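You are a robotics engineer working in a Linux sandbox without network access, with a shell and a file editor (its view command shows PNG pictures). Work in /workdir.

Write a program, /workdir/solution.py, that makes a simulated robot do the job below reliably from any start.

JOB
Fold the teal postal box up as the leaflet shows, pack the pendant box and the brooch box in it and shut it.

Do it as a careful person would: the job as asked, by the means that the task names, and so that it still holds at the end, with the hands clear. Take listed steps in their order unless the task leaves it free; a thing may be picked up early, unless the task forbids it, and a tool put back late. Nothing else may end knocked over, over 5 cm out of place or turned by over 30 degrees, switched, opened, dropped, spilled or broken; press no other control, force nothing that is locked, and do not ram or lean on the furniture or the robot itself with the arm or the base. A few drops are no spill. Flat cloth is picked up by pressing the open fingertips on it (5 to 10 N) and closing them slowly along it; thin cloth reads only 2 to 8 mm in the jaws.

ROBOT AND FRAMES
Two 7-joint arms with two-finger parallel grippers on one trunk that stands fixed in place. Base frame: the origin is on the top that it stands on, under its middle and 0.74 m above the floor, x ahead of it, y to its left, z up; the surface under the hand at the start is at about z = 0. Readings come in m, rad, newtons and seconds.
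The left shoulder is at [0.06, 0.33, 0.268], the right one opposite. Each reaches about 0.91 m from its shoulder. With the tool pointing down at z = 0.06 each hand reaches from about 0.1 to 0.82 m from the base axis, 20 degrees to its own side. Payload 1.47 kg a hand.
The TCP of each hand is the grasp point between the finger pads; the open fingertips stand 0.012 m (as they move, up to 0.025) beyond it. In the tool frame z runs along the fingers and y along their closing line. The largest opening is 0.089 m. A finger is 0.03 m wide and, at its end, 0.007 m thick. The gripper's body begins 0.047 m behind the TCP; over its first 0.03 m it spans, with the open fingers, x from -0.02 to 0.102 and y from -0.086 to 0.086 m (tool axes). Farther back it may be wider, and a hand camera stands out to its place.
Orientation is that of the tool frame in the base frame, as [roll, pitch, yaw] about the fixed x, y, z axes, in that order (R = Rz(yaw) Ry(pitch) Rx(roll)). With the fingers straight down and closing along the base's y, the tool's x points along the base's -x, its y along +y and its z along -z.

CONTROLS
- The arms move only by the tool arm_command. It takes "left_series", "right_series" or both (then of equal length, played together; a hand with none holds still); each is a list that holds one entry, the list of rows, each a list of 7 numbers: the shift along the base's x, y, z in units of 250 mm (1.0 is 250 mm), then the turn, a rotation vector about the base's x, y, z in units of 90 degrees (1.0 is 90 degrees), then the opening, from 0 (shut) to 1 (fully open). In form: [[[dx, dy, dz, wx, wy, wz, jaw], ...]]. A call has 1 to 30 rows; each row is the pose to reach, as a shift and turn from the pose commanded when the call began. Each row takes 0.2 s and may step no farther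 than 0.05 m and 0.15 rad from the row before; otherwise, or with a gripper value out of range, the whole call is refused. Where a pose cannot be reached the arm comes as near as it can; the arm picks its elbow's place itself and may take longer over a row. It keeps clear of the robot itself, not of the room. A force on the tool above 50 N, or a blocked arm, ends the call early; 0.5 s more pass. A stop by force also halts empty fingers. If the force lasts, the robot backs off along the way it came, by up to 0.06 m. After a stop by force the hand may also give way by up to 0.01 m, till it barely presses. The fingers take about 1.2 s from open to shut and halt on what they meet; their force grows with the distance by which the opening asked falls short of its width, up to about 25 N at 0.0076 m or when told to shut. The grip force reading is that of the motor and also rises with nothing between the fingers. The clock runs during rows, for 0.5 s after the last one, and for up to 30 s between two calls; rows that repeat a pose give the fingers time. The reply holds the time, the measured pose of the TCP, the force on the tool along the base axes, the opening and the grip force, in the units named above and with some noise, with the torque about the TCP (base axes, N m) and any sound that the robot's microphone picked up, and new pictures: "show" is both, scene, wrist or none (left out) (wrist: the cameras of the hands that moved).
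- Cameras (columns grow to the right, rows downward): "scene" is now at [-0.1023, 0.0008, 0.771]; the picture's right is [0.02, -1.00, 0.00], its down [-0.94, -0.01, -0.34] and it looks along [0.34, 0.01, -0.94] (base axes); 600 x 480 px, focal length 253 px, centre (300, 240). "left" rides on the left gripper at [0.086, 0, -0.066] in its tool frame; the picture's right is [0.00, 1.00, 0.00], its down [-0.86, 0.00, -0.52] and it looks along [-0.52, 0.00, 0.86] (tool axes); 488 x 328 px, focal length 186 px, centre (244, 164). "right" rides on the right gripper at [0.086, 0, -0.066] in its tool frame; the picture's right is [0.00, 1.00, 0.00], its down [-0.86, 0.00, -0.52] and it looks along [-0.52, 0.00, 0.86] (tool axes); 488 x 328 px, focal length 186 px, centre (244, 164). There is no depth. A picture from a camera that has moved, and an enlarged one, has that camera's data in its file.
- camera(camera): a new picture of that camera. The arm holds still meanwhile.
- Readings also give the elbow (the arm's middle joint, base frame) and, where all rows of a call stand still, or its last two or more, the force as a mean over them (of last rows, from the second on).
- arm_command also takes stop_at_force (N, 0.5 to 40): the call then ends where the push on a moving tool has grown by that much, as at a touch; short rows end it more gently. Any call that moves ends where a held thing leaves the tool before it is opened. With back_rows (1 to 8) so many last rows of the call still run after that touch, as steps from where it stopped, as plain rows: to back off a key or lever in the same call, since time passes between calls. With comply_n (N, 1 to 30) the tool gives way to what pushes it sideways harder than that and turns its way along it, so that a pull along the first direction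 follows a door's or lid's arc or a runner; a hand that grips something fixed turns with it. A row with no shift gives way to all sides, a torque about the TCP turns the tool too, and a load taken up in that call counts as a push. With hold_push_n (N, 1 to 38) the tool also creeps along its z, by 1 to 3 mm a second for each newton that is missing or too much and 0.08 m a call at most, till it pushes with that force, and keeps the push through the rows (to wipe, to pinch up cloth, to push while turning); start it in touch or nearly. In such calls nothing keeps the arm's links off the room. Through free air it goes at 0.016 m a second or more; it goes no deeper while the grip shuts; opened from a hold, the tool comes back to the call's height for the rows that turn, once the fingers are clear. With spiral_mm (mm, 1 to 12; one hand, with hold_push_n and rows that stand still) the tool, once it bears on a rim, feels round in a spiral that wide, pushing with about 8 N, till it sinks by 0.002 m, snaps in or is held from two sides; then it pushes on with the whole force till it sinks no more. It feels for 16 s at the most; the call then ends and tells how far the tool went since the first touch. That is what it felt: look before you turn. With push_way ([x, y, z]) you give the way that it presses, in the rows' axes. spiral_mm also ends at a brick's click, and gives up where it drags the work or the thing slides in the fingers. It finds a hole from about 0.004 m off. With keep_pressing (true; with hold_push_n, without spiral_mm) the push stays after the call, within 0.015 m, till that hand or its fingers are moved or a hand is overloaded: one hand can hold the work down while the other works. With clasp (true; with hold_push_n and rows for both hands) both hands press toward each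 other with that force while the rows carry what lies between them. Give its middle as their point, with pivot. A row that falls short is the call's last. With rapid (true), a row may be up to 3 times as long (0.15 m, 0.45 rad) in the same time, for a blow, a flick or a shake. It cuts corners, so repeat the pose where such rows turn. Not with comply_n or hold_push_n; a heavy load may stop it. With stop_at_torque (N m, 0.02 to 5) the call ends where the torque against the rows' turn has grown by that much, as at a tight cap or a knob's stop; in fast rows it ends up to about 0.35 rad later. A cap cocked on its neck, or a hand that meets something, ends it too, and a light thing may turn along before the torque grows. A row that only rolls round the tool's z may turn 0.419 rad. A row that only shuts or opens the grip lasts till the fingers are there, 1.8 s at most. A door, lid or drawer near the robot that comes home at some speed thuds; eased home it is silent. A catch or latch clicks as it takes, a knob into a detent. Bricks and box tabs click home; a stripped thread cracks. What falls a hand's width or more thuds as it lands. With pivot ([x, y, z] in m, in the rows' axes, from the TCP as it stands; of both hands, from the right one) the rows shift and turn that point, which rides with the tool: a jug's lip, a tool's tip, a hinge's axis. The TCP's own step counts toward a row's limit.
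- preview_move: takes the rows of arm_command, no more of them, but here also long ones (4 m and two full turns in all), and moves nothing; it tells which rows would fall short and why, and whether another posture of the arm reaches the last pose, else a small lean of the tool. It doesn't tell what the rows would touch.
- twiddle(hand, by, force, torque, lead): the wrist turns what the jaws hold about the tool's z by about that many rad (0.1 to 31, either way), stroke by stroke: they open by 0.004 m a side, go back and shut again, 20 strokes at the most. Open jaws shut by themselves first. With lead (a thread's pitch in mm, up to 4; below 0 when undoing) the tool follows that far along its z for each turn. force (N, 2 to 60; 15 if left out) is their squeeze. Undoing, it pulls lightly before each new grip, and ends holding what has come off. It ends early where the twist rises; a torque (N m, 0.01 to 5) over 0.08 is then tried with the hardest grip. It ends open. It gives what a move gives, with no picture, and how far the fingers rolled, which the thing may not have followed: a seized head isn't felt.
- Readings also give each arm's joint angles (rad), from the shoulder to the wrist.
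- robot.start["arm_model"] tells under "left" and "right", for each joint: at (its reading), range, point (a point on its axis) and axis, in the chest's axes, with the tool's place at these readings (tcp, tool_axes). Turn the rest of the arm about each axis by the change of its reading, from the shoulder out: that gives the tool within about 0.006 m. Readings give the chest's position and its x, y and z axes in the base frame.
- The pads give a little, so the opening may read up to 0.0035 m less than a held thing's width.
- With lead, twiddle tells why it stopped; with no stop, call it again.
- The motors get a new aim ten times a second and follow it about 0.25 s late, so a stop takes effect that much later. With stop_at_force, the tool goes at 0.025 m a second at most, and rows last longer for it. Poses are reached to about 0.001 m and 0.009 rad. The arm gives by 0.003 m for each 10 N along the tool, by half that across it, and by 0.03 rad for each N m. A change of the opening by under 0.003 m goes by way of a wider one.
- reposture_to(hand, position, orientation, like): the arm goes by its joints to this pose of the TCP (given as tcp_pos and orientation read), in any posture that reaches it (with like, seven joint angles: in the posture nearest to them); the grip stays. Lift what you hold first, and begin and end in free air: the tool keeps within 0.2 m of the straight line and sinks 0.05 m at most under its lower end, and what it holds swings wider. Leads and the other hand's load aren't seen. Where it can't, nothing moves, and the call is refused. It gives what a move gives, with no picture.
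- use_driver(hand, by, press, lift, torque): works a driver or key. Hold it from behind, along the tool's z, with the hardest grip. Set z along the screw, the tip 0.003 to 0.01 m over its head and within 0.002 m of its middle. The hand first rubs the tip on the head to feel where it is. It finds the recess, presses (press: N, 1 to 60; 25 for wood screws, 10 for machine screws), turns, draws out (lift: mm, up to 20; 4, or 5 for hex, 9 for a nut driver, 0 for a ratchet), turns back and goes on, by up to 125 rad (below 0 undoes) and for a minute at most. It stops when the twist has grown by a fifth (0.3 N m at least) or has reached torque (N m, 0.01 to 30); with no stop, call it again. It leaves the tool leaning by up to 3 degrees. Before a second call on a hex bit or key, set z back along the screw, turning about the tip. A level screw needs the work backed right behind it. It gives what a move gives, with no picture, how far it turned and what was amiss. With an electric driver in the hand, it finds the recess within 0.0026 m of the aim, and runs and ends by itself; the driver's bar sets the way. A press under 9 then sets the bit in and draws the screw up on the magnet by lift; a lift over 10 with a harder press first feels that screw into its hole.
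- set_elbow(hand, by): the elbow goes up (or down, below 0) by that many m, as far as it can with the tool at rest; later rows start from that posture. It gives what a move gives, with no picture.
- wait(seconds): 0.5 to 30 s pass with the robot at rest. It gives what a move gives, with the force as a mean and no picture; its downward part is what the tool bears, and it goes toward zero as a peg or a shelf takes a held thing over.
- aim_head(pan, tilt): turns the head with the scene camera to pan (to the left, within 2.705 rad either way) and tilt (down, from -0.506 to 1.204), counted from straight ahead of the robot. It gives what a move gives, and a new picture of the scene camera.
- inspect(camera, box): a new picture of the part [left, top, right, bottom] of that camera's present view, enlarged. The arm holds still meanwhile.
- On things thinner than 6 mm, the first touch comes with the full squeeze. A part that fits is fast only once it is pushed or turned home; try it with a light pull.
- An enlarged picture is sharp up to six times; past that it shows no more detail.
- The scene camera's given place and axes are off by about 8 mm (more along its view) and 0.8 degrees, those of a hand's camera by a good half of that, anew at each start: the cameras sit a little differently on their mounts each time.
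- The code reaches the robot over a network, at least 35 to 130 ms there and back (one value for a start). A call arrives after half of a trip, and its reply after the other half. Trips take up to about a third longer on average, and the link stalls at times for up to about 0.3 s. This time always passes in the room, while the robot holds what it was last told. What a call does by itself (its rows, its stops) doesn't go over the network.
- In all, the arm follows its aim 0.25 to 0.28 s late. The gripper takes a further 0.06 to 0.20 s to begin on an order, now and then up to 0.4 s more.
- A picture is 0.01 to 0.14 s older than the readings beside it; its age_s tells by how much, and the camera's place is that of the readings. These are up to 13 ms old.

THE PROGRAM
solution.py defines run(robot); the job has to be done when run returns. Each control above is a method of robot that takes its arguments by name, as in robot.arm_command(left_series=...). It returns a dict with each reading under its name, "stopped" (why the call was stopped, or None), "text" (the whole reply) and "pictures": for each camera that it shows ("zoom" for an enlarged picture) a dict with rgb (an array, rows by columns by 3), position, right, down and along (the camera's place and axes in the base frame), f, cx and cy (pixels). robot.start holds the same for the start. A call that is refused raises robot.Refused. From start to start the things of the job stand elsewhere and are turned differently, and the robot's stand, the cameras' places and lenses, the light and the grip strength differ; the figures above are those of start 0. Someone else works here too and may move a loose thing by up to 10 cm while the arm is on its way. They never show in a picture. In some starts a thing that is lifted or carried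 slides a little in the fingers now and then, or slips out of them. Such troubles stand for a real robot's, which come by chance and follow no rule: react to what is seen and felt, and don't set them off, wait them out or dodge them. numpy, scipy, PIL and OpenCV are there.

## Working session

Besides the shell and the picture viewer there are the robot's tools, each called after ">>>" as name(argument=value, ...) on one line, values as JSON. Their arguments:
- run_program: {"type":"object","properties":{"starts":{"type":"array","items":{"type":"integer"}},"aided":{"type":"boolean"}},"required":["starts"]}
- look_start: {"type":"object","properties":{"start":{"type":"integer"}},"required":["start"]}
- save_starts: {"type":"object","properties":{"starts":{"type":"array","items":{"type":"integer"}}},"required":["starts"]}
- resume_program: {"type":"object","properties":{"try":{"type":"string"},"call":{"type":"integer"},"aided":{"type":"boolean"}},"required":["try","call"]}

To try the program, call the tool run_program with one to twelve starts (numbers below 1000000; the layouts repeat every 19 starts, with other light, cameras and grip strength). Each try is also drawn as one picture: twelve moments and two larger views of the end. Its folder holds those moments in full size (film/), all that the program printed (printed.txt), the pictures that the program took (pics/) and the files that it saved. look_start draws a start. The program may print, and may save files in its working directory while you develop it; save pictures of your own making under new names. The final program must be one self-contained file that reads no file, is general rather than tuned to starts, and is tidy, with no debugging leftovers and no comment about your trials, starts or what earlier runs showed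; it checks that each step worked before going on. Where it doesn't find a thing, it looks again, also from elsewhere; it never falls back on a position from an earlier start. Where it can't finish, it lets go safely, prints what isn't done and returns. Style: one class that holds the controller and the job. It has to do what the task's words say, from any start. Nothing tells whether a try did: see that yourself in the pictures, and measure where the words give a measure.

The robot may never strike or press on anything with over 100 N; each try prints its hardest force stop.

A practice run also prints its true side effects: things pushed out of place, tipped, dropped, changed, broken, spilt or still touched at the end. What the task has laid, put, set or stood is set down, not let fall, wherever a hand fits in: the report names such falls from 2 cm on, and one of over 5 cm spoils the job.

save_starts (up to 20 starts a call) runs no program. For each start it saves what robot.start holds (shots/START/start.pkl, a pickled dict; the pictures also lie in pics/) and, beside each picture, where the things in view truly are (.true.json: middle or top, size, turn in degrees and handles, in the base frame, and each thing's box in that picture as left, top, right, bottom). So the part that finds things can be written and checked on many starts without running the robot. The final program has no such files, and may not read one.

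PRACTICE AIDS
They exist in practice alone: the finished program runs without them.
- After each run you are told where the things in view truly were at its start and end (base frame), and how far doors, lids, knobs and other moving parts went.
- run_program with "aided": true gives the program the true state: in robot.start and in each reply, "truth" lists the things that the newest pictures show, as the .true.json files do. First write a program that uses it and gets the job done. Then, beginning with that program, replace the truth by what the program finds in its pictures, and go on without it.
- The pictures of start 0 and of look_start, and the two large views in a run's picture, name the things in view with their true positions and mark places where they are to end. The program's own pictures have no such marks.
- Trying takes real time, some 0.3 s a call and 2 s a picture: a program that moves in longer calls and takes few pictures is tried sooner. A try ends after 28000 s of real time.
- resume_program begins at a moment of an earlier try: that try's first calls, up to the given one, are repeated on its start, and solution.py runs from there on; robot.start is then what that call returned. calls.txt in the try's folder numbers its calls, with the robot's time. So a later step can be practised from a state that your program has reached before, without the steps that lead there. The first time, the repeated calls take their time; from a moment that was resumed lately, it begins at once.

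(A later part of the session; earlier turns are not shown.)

View /workdir/pics/a.png

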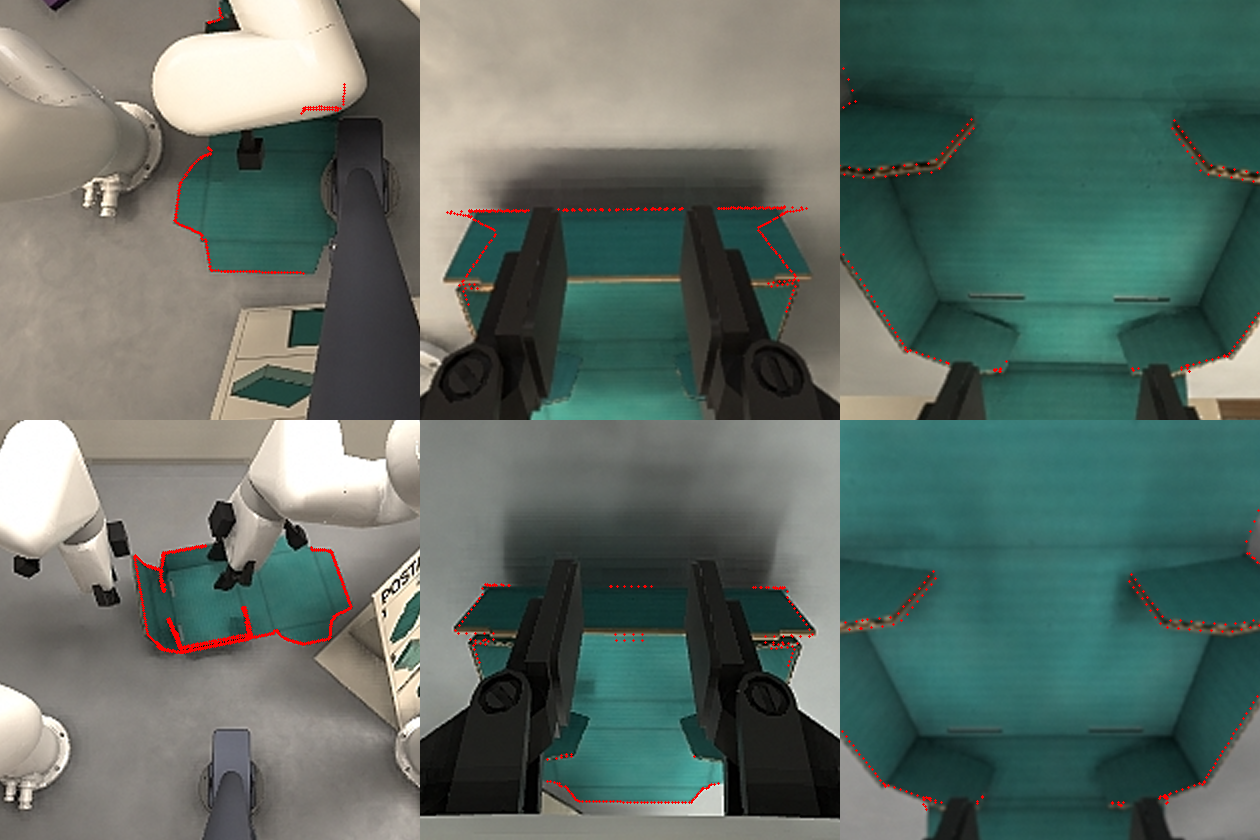

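```bash
cd /workdir; ls; wc -l src/*.py
```

```text
chk.py
dev.py
dims.py
ed.py
exp.py
exp_a.py
exp_all.py
exp_close.py
exp_front.py
exp_guard.py
exp_guard2.py
exp_lid.py
exp_lock.py
exp_shut.py
gv.py
kin.py
kin_test.py
lib0.py
lib1.py
lib2.py
locks.py
mk.sh
mk2.sh
mkexp.py
model.py
mosaic.py
old
outline.py
pic.py
pics
runs
shots
solution.py
src
start0
t1.py
t2.py
t3.py
t4.py
t5.py
t6.py
t7.py
tile.py
topview.py
vr.py
worlds.pkl
   240 src/a_head.py
    38 src/b_class.py
   160 src/c_arms.py
    57 src/d_shape.py
   319 src/e_vision.py
   186 src/f_motion.py
   132 src/g_plan.py
   392 src/h_tasks.py
   370 src/i_job.py
    81 src/z_dev.py
  1975 total
```

```bash
cd /workdir; cat src/a_head.py src/b_class.py src/c_arms.py src/d_shape.py
```

```text
"""Fold the teal postal box, pack the pendant box and the brooch box in it and shut it.

Lengths are in mm and angles in degrees; only joint angles are in rad. The box frame has its
origin under the middle of the box's floor, with u to the right, v toward the lid and z up. A
pose on the table is (x, y, yaw). A way point gives the middle between the fingertips, the
tool's axes and the opening.
"""
import itertools
import re
from collections import Counter, namedtuple
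from functools import partial

import cv2
import numpy as np
from scipy import ndimage, optimize, sparse
from scipy.sparse.csgraph import dijkstra
from scipy.spatial import cKDTree
from scipy.spatial.transform import Rotation

HANDS = ('left', 'right')
OTHER = {'left': 'right', 'right': 'left'}
SIDE = {'left': -1, 'right': 1}
OPEN = 89.0
UP = np.array([0.0, 0.0, 1.0])

TABLE = (1200, 800)
LEAFLET = (420, 193, 265, 134)  # width, depth, height, run of the sloping sheet
ITEMS = {'pendant box': (52, 78, 18), 'brooch box': (50, 50, 18)}
CARD = 3.0
MAST_SLANT = -0.275
SHYNESS = 10  # the robot refuses to swing an arm closer than this to the other
BOX = 'postal box'
STYLES = ((0, 0), (0.7, 0), (-0.7, 0))

# Grips on a small box, the best first: the lean, whether lengthwise, and how far off its middle
GRIPS = ((0, 0, 0), (0, 1, 0), (25, 0, 0), (25, 1, 5), (25, 0, 18), (40, 0, 10), (40, 1, 5))
BEARINGS = np.arange(0, 360, 45)

Way = namedtuple('Way', 'tip axes opening')
Panel = namedtuple('Panel', 'parent hinge outward outline')
Solid = namedtuple('Solid', 'planes cut edges rim points')
View = namedtuple('View', 'camera position axes f centre shape colours hidden')
Option = namedtuple('Option', 'hold path act')
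Task = namedtuple('Task', 'name options shapes done')
Fit = namedtuple('Fit', 'quality pose shape')
Errand = namedtuple('Errand', 'score hand posture balls grip width poses heights')
Plan = namedtuple('Plan', 'option hand postures balls')


def cos(angle):
    return np.cos(np.radians(angle))


def sin(angle):
    return np.sin(np.radians(angle))


def ray(angle):
    return np.stack([cos(angle), sin(angle)], -1)


def turn(vector):
    """The rotation matrix of a rotation vector in degrees."""
    return Rotation.from_rotvec(np.radians(vector)).as_matrix()


def turn_between(first, second):
    """The rotation vector, in degrees, that takes the first axes to the second."""
    return np.degrees(Rotation.from_matrix(second @ np.swapaxes(first, -1, -2)).as_rotvec())


def spin(yaw):
    return turn(np.multiply.outer(yaw, UP))


def wrap(angle, period=360):
    return (angle + period / 2) % period - period / 2


def tool(camera, toward=0, lean=0):
    """Tool axes: fingers down, the hand camera at a bearing, the top leaning toward another."""
    return turn(lean * np.r_[ray(toward + 90), 0]) @ spin(camera) @ np.diag([1.0, -1.0, -1.0])


def way(point, axes, opening, corner=(0, 0)):
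    """The way point that puts a corner (tool x, y) of the fingertips' plane on a point."""
    return Way(np.asarray(point, float) - axes[:, :2] @ corner, axes, opening)


def touching(point, normal, axes, opening):
    """The way point at which the fingertips touch a face at a point."""
    corners = np.array([(x, y * (opening / 2 + 6.5)) for x in (-15, 15) for y in (-1, 1)])
    heights = corners @ (normal @ axes[:, :2])
    weights = np.exp((heights.min() - heights) / 0.3)
    return way(point, axes, opening, weights @ corners / weights.sum())


def raised(point, height):
    return point._replace(tip=point.tip * [1, 1, 0] + height * UP)


def lifted(point, height):
    return point._replace(tip=point.tip + np.multiply.outer(height, UP))


def place(points, pose):
    """Points of a thing in the base frame, for one pose or an array of them."""
    pose = np.asarray(pose, float)
    return points @ np.swapaxes(spin(pose[..., 2]), -1, -2) + (pose * [1, 1, 0])[..., None, :]


def local(points, pose):
    return (points - [pose[0], pose[1], 0]) @ spin(pose[2])


def placed(point, pose):
    return Way(place(point.tip[None], pose)[..., 0, :], spin(pose[..., 2]) @ point.axes,
               point.opening)


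def between(first, second, share):
    return Way(first.tip + share * (second.tip - first.tip),
               turn(share * turn_between(first.axes, second.axes)) @ first.axes,
               first.opening + share * (second.opening - first.opening))


def spaced(path, step, swing):
    """A path with way points put in, so that none is over a step or a swing from the last."""
    points = [path[0]]
    for first, second in zip(path, path[1:]):
        count = int(max(np.linalg.norm(second.tip - first.tip) / step,
                        np.linalg.norm(turn_between(first.axes, second.axes)) / swing) - 1e-6) + 1
        points += [between(first, second, (i + 1) / count) for i in range(count)]
    return points


def pose_change(first, second):
    return np.concatenate([(second - first)[..., :2], wrap(second - first)[..., 2:]], -1)


def pose_distance(first, second):
    return np.linalg.norm(pose_change(first, second) * [1, 1, 3], axis=-1)


def finger_reach(opening):
    """How far the fingertips stand beyond the TCP; they swing on 55 mm links."""
    return np.sqrt(55 ** 2 - (opening / 2 - 9.035) ** 2) - 30.04


def block_distance(points, middle, half):
    beyond = np.abs(points - middle) - half
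    return np.linalg.norm(np.maximum(beyond, 0), axis=-1) + np.minimum(beyond.max(-1), 0)


def gap(first, second):
    """The least gap between two sets of balls (x, y, z, radius)."""
    first, second = np.float32(first), np.swapaxes(np.float32(second), -1, -2)
    squares = ((first[..., :3] ** 2).sum(-1, keepdims=True) - 2 * first[..., :3] @ second[..., :3, :]
               + (second[..., :3, :] ** 2).sum(-2, keepdims=True))
    return ((np.sqrt(np.abs(squares)) - second[..., 3:, :]).min(-1) - first[..., 3]).min(-1)


def thinned(points, cell):
    """One of the points from each cell of a grid, the outermost."""
    points = points[np.argsort(-np.linalg.norm(points, axis=1))]
    return points[np.sort(np.unique(points // cell, axis=0, return_index=True)[1])]


def as_balls(points):
    return np.concatenate([points, np.zeros_like(points[..., :1])], -1)


def blank():
    """The panels of the flat blank, each with the crease that joins it to its parent."""
    def mirrored(half):
        return half + [(-u, v) for u, v in half[::-1]]

    panels = {
        'floor': Panel(None, (0, 64), 270, mirrored([(86.5, -64), (86.5, 64)])),
        'front wall': Panel('floor', (0, -64), 270, mirrored([(87.5, -64), (87.5, -109.2)])),
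        'wall top': Panel('front wall', (0, -109.2), 270,
                          mirrored([(86, -109.2), (86, -115.7)])),
        'inner wall': Panel('wall top', (0, -115.7), 270,
                            mirrored([(83.5, -115.7), (81, -158.5)])),
        'back wall': Panel('floor', (0, 64), 90, mirrored([(86, 64), (86, 109.3)])),
        'lid': Panel('back wall', (0, 109.3), 90, mirrored([(82, 109.3), (82, 227)])),
        'flap': Panel('lid', (0, 227), 90, mirrored([(76, 227), (65.5, 264)]))}
    for name, s in SIDE.items():
        side, outward = f'{name} side', 90 - 90 * s
        panels[side] = Panel('floor', (86.5 * s, 0), outward, [
            (u * s, v) for u, v in [(86.5, -61), (131, -61), (131, 61), (86.5, 61)]])
        for ear, t, tip in (('front', -1, 119), ('back', 1, 113)):
            panels[f'{name} {ear} ear'] = Panel(side, (109 * s, 61 * t), 180 - 90 * t, [
                (u * s, v * t) for u, v in
                [(89.5, 61), (129.5, 61), (129.5, tip - 20), (120.5, tip), (89.5, tip)]])
        panels[f'{name} wing'] = Panel('lid', (82 * s, 181), outward, [
            (u * s, v) for u, v in
            [(82, 115), (94, 120), (104, 130), (118.5, 156), (118.5, 206), (82, 220)]])
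    return panels


def solid(outline, height, creases=()):
    """A convex prism: its planes, which of them show cut card, and samples of its shape."""
    corners = np.array(outline, float)
    planes, cut, edges, rim = [(0, 0, 1, height), (0, 0, -1, 0)], [False, False], [], []
    for first, second in zip(corners, np.roll(corners, -1, 0)):
        length = np.linalg.norm(second - first)
        along = (second - first) / length
        normal = np.array([along[1], -along[0]])
        normal *= np.sign(normal @ (first - corners.mean(0)))
        planes.append((*normal, 0, normal @ first))
        cut.append(bool(creases) and not any(
            np.abs((np.array([first, second]) - hinge) @ ray(outward)).max() < 0.1
            for hinge, outward in creases))
        count = int(length / 4) + 1
        edges += [(*(first + along * length * (i + 0.5) / count), z, *along, 0)
                  for i in range(count) for z in (0, height)]
        rim += [(*point, height)
                for point in np.linspace(first, second, int(length / 40) + 1, endpoint=False)]
    low, high = corners.min(0), corners.max(0)
    grid = np.array(list(itertools.product(
        *(np.linspace(a + 1, b - 1, int((b - a) / 18) + 2) for a, b in zip(low, high)), [height])))
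    planes = np.array(planes, float)
    inside = (grid @ planes[:, :3].T <= planes[:, 3]).all(1)
    return Solid(planes, np.array(cut), np.array(edges), np.array(rim), grid[inside])


PANELS = blank()
SOLIDS = {name: solid(panel.outline, CARD, [(other.hinge, other.outward)
                                            for other in PANELS.values()
                                            if other is panel or other.parent == name])
          for name, panel in PANELS.items()}
SOLIDS.update({name: solid([(a / 2, b / 2), (-a / 2, b / 2), (-a / 2, -b / 2), (a / 2, -b / 2)], c)
               for name, (a, b, c) in ITEMS.items()})


class Setback(Exception):
    """A step didn't go as planned."""


class BoxFolder:
    """The controller of both arms, and the job."""

    def __init__(self, robot):
        self.robot = robot
        self.reading = robot.start
        self.arms = {hand: self.read_arm(hand) for hand in HANDS}
        self.aim = {hand: self.measured(hand) for hand in HANDS}
        self.mounts = {camera: np.zeros(6) for camera in ('scene', *HANDS)}
        self.greys = {camera: (np.zeros(2), 120) for camera in self.mounts}
        self.table = np.array([100.0, 0.0, 90.0])
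        self.edge_heights = np.zeros(4)
        self.leaflet = None
        self.poses = dict.fromkeys([BOX, *ITEMS])
        self.folds = dict.fromkeys([*PANELS, 'reared'], 0.0)
        self.barred = {hand: [] for hand in HANDS}
        self.bad_places = []
        self.stops = {hand: self.free_postures(hand) for hand in HANDS}

    @property
    def pose(self):
        return self.poses[BOX]

    def joints(self, hand):
        return np.array([self.reading[f'{hand}_joint angles']])

    def measured(self, hand):
        axes = Rotation.from_euler('xyz', self.reading[f'{hand}_orientation']).as_matrix()
        opening = np.clip(self.reading[f'{hand}_gripper_width'] * 1000, 0, OPEN)
        tcp = np.array(self.reading[f'{hand}_tcp_pos']) * 1000
        return Way(tcp + axes[:, 2] * finger_reach(opening), axes, opening)

    def tip(self, hand):
        return local(self.measured(hand).tip, self.pose)

    def force(self, hand):
        return self.reading[f'{hand}_force'] @ spin(self.pose[2])

    # Arms and clearances

    def read_arm(self, hand):
        model, chest = self.robot.start['arm_model'][hand], self.robot.start['chest position']
        points = (np.array(model['point']) + chest) * 1000
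        axes = np.array(model['axis'])
        axes /= np.linalg.norm(axes, axis=1, keepdims=True)
        twists = np.zeros((7, 4, 4))
        twists[:, :3, :3] = np.cross(np.eye(3), axes[:, None])
        twists[:, :3, 3] = np.cross(points, axes)
        end = np.eye(4)
        end[:3, :3] = Rotation.from_matrix(np.transpose(model['tool_axes'])).as_matrix()
        end[:3, 3] = (np.array(model['tcp']) + chest) * 1000
        return {'points': points, 'axes': axes, 'twists': twists, 'end': end,
                'at': np.array(model['at']), 'range': np.array(model['range'])}

    def links(self, hand, joints):
        """Points and directions of the joints' axes, the TCP and the tool's axes."""
        arm, frame, points, axes = self.arms[hand], np.eye(4), [], []
        for i, twist in enumerate(arm['twists']):
            angle = (joints[:, i] - arm['at'][i])[:, None, None]
            frame = frame @ (np.eye(4) + np.sin(angle) * twist
                             + (1 - np.cos(angle)) * (twist @ twist))
            points.append(frame[:, :3, :3] @ arm['points'][i] + frame[:, :3, 3])
            axes.append(frame[:, :3, :3] @ arm['axes'][i])
        frame = frame @ arm['end']
        return np.stack(points, 1), np.stack(axes, 1), frame[:, :3, 3], frame[:, :3, :3]

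    def follow(self, hand, joints, point, rounds=3, free=np.ones(7)):
        """Joint angles at a way point, by least joint motion, as the robot itself moves."""
        tcp = point.tip - point.axes[..., 2] * finger_reach(point.opening)
        for done in range(rounds + 1):
            points, axes, at, now = self.links(hand, joints)
            miss = np.c_[(tcp - at) / 1000, np.radians(turn_between(now, point.axes))]
            if done == rounds or np.abs(miss).max() < 3e-4:
                break
            rates = np.concatenate([np.cross(axes, at[:, None] - points) / 1000, axes], 2)
            rates *= free[:, None]
            square = np.swapaxes(rates, 1, 2) @ rates + 1e-5 * np.eye(6)
            step = (rates @ np.linalg.solve(square, miss[..., None]))[..., 0]
            joints = joints + step * np.minimum(1, 0.4 / np.abs(step).max(1, keepdims=True))
        return joints, np.abs(miss).max(1) < 4e-3

    def posture(self, hand, point, style=(0, 0)):
        """Joint angles at a way point; style is the elbow's swivel and the forearm's roll."""
        tip, axes = np.reshape(point.tip, (-1, 3)), np.reshape(point.axes, (-1, 3, 3))
        out = tip - 270 * axes[:, :, 2] - self.arms[hand]['points'][0]
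        bearing = np.arctan2(out[:, 1], out[:, 0])
        far = np.hypot(out[:, 0], out[:, 1])
        joints = np.zeros((len(tip), 7))
        joints[:, 0] = SIDE[hand] * bearing - style[0]
        joints[:, 1] = np.interp(far, (200, 700), (-0.4, 0.8))
        joints[:, 2], joints[:, 4] = style
        joints[:, 3] = np.interp(far, (200, 700), (2.9, 1.4))
        joints[:, 5] = np.interp(far, (200, 700), (0.6, 1.0))
        camera = np.arctan2(axes[:, 1, 0], axes[:, 0, 0])
        joints[:, 6] = SIDE[hand] * (bearing - camera) + style[1]
        joints, found = self.follow(hand, joints, Way(tip, axes, point.opening), 12,
                                    np.arange(7) != 2)
        joints[:, ::2] = wrap(joints[:, ::2], 2 * np.pi)
        return joints, found

    def joint_room(self, hand, joints):
        """What is left, in rad, before a joint limit, a stretched elbow or a barred posture."""
        low, high = self.arms[hand]['range'].T
        room = np.minimum(joints - low, high - joints)
        room[..., 3] = 2 * np.minimum(room[..., 3], joints[..., 3] - 0.82)
        return np.min([room.min(-1), *(np.abs(joints - barred).max(-1) - 0.15
                                       for barred in self.barred[hand])], 0)

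    @staticmethod
    def hand_balls(point):
        """Balls that fill the gripper; the first four are the fingers."""
        half, back = point.opening / 2, finger_reach(point.opening)
        balls = [(0, s * (half + 4), -z, 15) for z in (12, 34) for s in (-1, 1)]
        balls += [(0, s * (half + 24), -54, 18) for s in (-1, 1)]
        balls += [(0, s * (half / 2 + 32), -back - 55, 20) for s in (-1, 1)]
        balls += [(x, y, z - back, r) for x, y, z, r in (
            (1, -24, -73, 28), (1, 24, -73, 28), (1, -22, -102, 30), (1, 22, -102, 30),
            (0, 0, -132, 42), (0, 0, -172, 42), (0, 0, -212, 43), (0, 0, -254, 44),
            (-42, 0, -93, 21), (-42, 0, -110, 21), (88, 0, -83, 27), (54, 0, -108, 20))]
        balls = np.array(balls, float)
        middles = balls[:, :3] @ np.swapaxes(point.axes, -1, -2) + point.tip[..., None, :]
        return np.concatenate([middles, balls[:, 3:] + 0 * middles[..., :1]], -1)

    @staticmethod
    def arm_balls(hand, points, axes):
        """Seventeen balls that fill the arm; the first five are its foot and shoulder."""
        shoulder, upper, elbow, wrist = (points[:, i] for i in (1, 2, 3, 4))
        hump, along = -SIDE[hand] * axes, SIDE[hand] * axes[:, 4]
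        balls = [(shoulder - UP * z, r) for z, r in ((245, 62), (170, 52), (90, 54), (0, 58))]
        balls += [(shoulder - 85 * hump[:, 1], 56),
                  (0.7 * shoulder + 0.3 * upper - 75 * hump[:, 1], 58),
                  (0.5 * shoulder + 0.5 * upper - 25 * hump[:, 1], 58), (0.2 * shoulder + 0.8 * upper, 52),
                  (elbow, 56), (elbow + 75 * hump[:, 3], 60),
                  (wrist - 270 * along + 35 * hump[:, 3], 58)]
        balls += [(wrist - d * along, 46) for d in (210, 160, 110)]
        balls += [(wrist - 60 * along + 35 * hump[:, 5], 44), (wrist + 55 * hump[:, 5], 42),
                  (wrist, 42)]
        return np.stack([np.c_[middle, np.full(len(points), r)] for middle, r in balls], 1)

    def balls(self, hand, joints, opening):
        """Balls that fill an arm and its gripper, for each set of joint angles."""
        points, axes, tcp, now = self.links(hand, joints)
        point = Way(tcp + now[..., 2] * finger_reach(opening), now, opening)
        return np.concatenate([self.arm_balls(hand, points, axes), self.hand_balls(point)], 1)

    def balls_now(self, hand):
        return self.balls(hand, self.joints(hand), self.measured(hand).opening)[0]

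    def leaflet_distance(self, points):
        width, depth, height, run = LEAFLET
        a, b, z = np.moveaxis(local(points, self.leaflet), -1, 0)
        front = (z * run - b * height) / np.hypot(run, height)
        beyond = np.stack([np.abs(a) - width / 2, np.max([front, b - depth, z - height], 0)])
        return np.linalg.norm(np.maximum(beyond, 0), axis=0) + np.minimum(beyond.max(0), 0)

    def beyond_edges(self, points):
        """How far points lie beyond the table's four edges."""
        a, b, _ = np.moveaxis(local(points, self.table), -1, 0)
        return np.stack([a, b, -a, -b], -1) - np.tile(TABLE, 2) / 2

    def room(self, balls, ignore=()):
        """The gap between balls and the walls, the leaflet, the mast and the small boxes."""
        points = balls[..., :3]
        x, y, z = np.moveaxis(points, -1, 0)
        over_edges = np.maximum(-self.beyond_edges(points), z[..., None] - self.edge_heights)
        mast = np.min([np.hypot(x - MAST_SLANT * np.maximum(z - 120, 0), y) - 22,
                       np.maximum(np.hypot(x, y) - 52, z - 100),
                       block_distance(points, (-20, 0, 105), (92, 26, 17))], 0)
        flat = z + balls[..., 3] < CARD + 1  # flat card slides under the mast's foot
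        distances = [over_edges.min(-1) - 8, np.where(flat, np.inf, mast)]
        if self.leaflet is not None:
            distances.append(self.leaflet_distance(points) - 6)
        distances += [block_distance(local(points, self.poses[item]), 0, np.divide(size, (2, 2, 1)))
                      for item, size in ITEMS.items()
                      if item not in ignore and self.poses[item] is not None]
        return (np.min(distances, 0) - balls[..., 3]).min(-1)

    def foot(self, hand):
        return np.array([(*self.arms[hand]['points'][0, :2], z, r)
                         for z, r in ((5, 68), (60, 54), (120, 52), (180, 54), (268, 58))])

    def clearance(self, hand, balls, ignore=()):
        """The gap between an arm and all that stands still, but for the postal box."""
        wrist_down, above_fingers = balls[..., 14:, :], balls[..., 21:, :]
        knuckles, foot = balls[..., 21:25, :], self.foot(OTHER[hand])
        return np.min([self.room(balls[..., 4:, :], ignore),
                       gap(wrist_down, balls[..., :7, :]) - 12,
                       gap(balls[..., 7:, :], foot) - 8, gap(knuckles, foot) - 22,
                       (above_fingers[..., 2] - above_fingers[..., 3]).min(-1) + 15], 0)

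    def box_room(self, points, poses, ignore=()):
        """The gap between points of a box and all else, the table's rim included."""
        balls = as_balls(place(points, poses))
        lying = np.where(points[:, 2] < 8, -self.beyond_edges(balls[..., :3]).max(-1), np.inf)
        feet = np.r_[self.foot('left'), self.foot('right')]
        return np.min([self.room(balls, [*ignore, *self.contents()]), gap(balls, feet),
                       lying.min(-1)], 0)

    # The shapes of the things

    def frames(self, thing, pose, folds=None):
        """The axes and origin, in the base frame, of each rigid part of a thing."""
        whole = spin(pose[2]), np.array([pose[0], pose[1], 0.0])
        if thing != BOX:
            on_floor = self.pose is not None and (abs(local(whole[1], self.pose)) < 64).all()
            return {thing: (whole[0], whole[1] + on_floor * CARD * UP)}
        folds = {**self.folds, **(folds or {})}
        folds['floor'] = folds['back wall'] * folds['reared']
        frames = {}
        for name, panel in PANELS.items():
            axes, origin = frames.get(panel.parent, whole)
            bent = axes @ turn(folds[name] * np.r_[ray(panel.outward - 90), 0])
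            frames[name] = bent, origin + (axes - bent) @ [*panel.hinge, CARD / 2]
        return frames

    def surface(self, thing, pose=(0, 0, 0), folds=None):
        return np.concatenate([SOLIDS[name].points @ axes.T + origin
                               for name, (axes, origin) in self.frames(thing, pose, folds).items()])

    def rim(self, thing, folds=None):
        """Points along the edges of a thing's parts, in its own frame, corners included."""
        return np.concatenate([SOLIDS[name].rim @ axes.T + origin for name, (axes, origin)
                               in self.frames(thing, np.zeros(3), folds).items()])

    def contents(self):
        """The small boxes that lie in the postal box, clear of where its wings and flap go."""
        return [item for item in ITEMS
                if self.poses[item] is not None and self.folds['inner wall'] > 60
                and (np.abs(local(self.surface(item, self.poses[item]), self.pose)[:, :2])
                     < (76, 48)).all()]

    def note(self, thing, pose):
        """Note a thing's new pose; what is packed goes along with the postal box."""
        for item in self.contents() if thing == BOX else ():
            x, y, yaw = self.poses[item]
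            self.poses[item] = (place(local(np.array([(x, y, 0)]), self.pose), pose)[0]
                                + (yaw + pose[2] - self.pose[2]) * UP)
        self.poses[thing] = pose

    @staticmethod
    def shows_face(frames, eye, rays):
        """Which rays first meet a coloured face, rather than a cut edge or nothing."""
        depth, face = np.full(len(rays), np.inf), np.zeros(len(rays), bool)
        for name, (axes, origin) in frames.items():
            planes = SOLIDS[name].planes
            normals = planes[:, :3] @ axes.T
            rate = rays @ normals.T + 1e-12
            reach = (planes[:, 3] - normals @ (eye - origin)) / rate
            entries = np.where(rate < 0, reach, -np.inf)
            entry = entries.max(1)
            hit = (entry > 0) & (entry < np.minimum(depth, np.where(rate > 0, reach, np.inf).min(1)))
            depth[hit] = entry[hit]
            face[hit] = ~SOLIDS[name].cut[entries[hit].argmax(1)]
        return face
```

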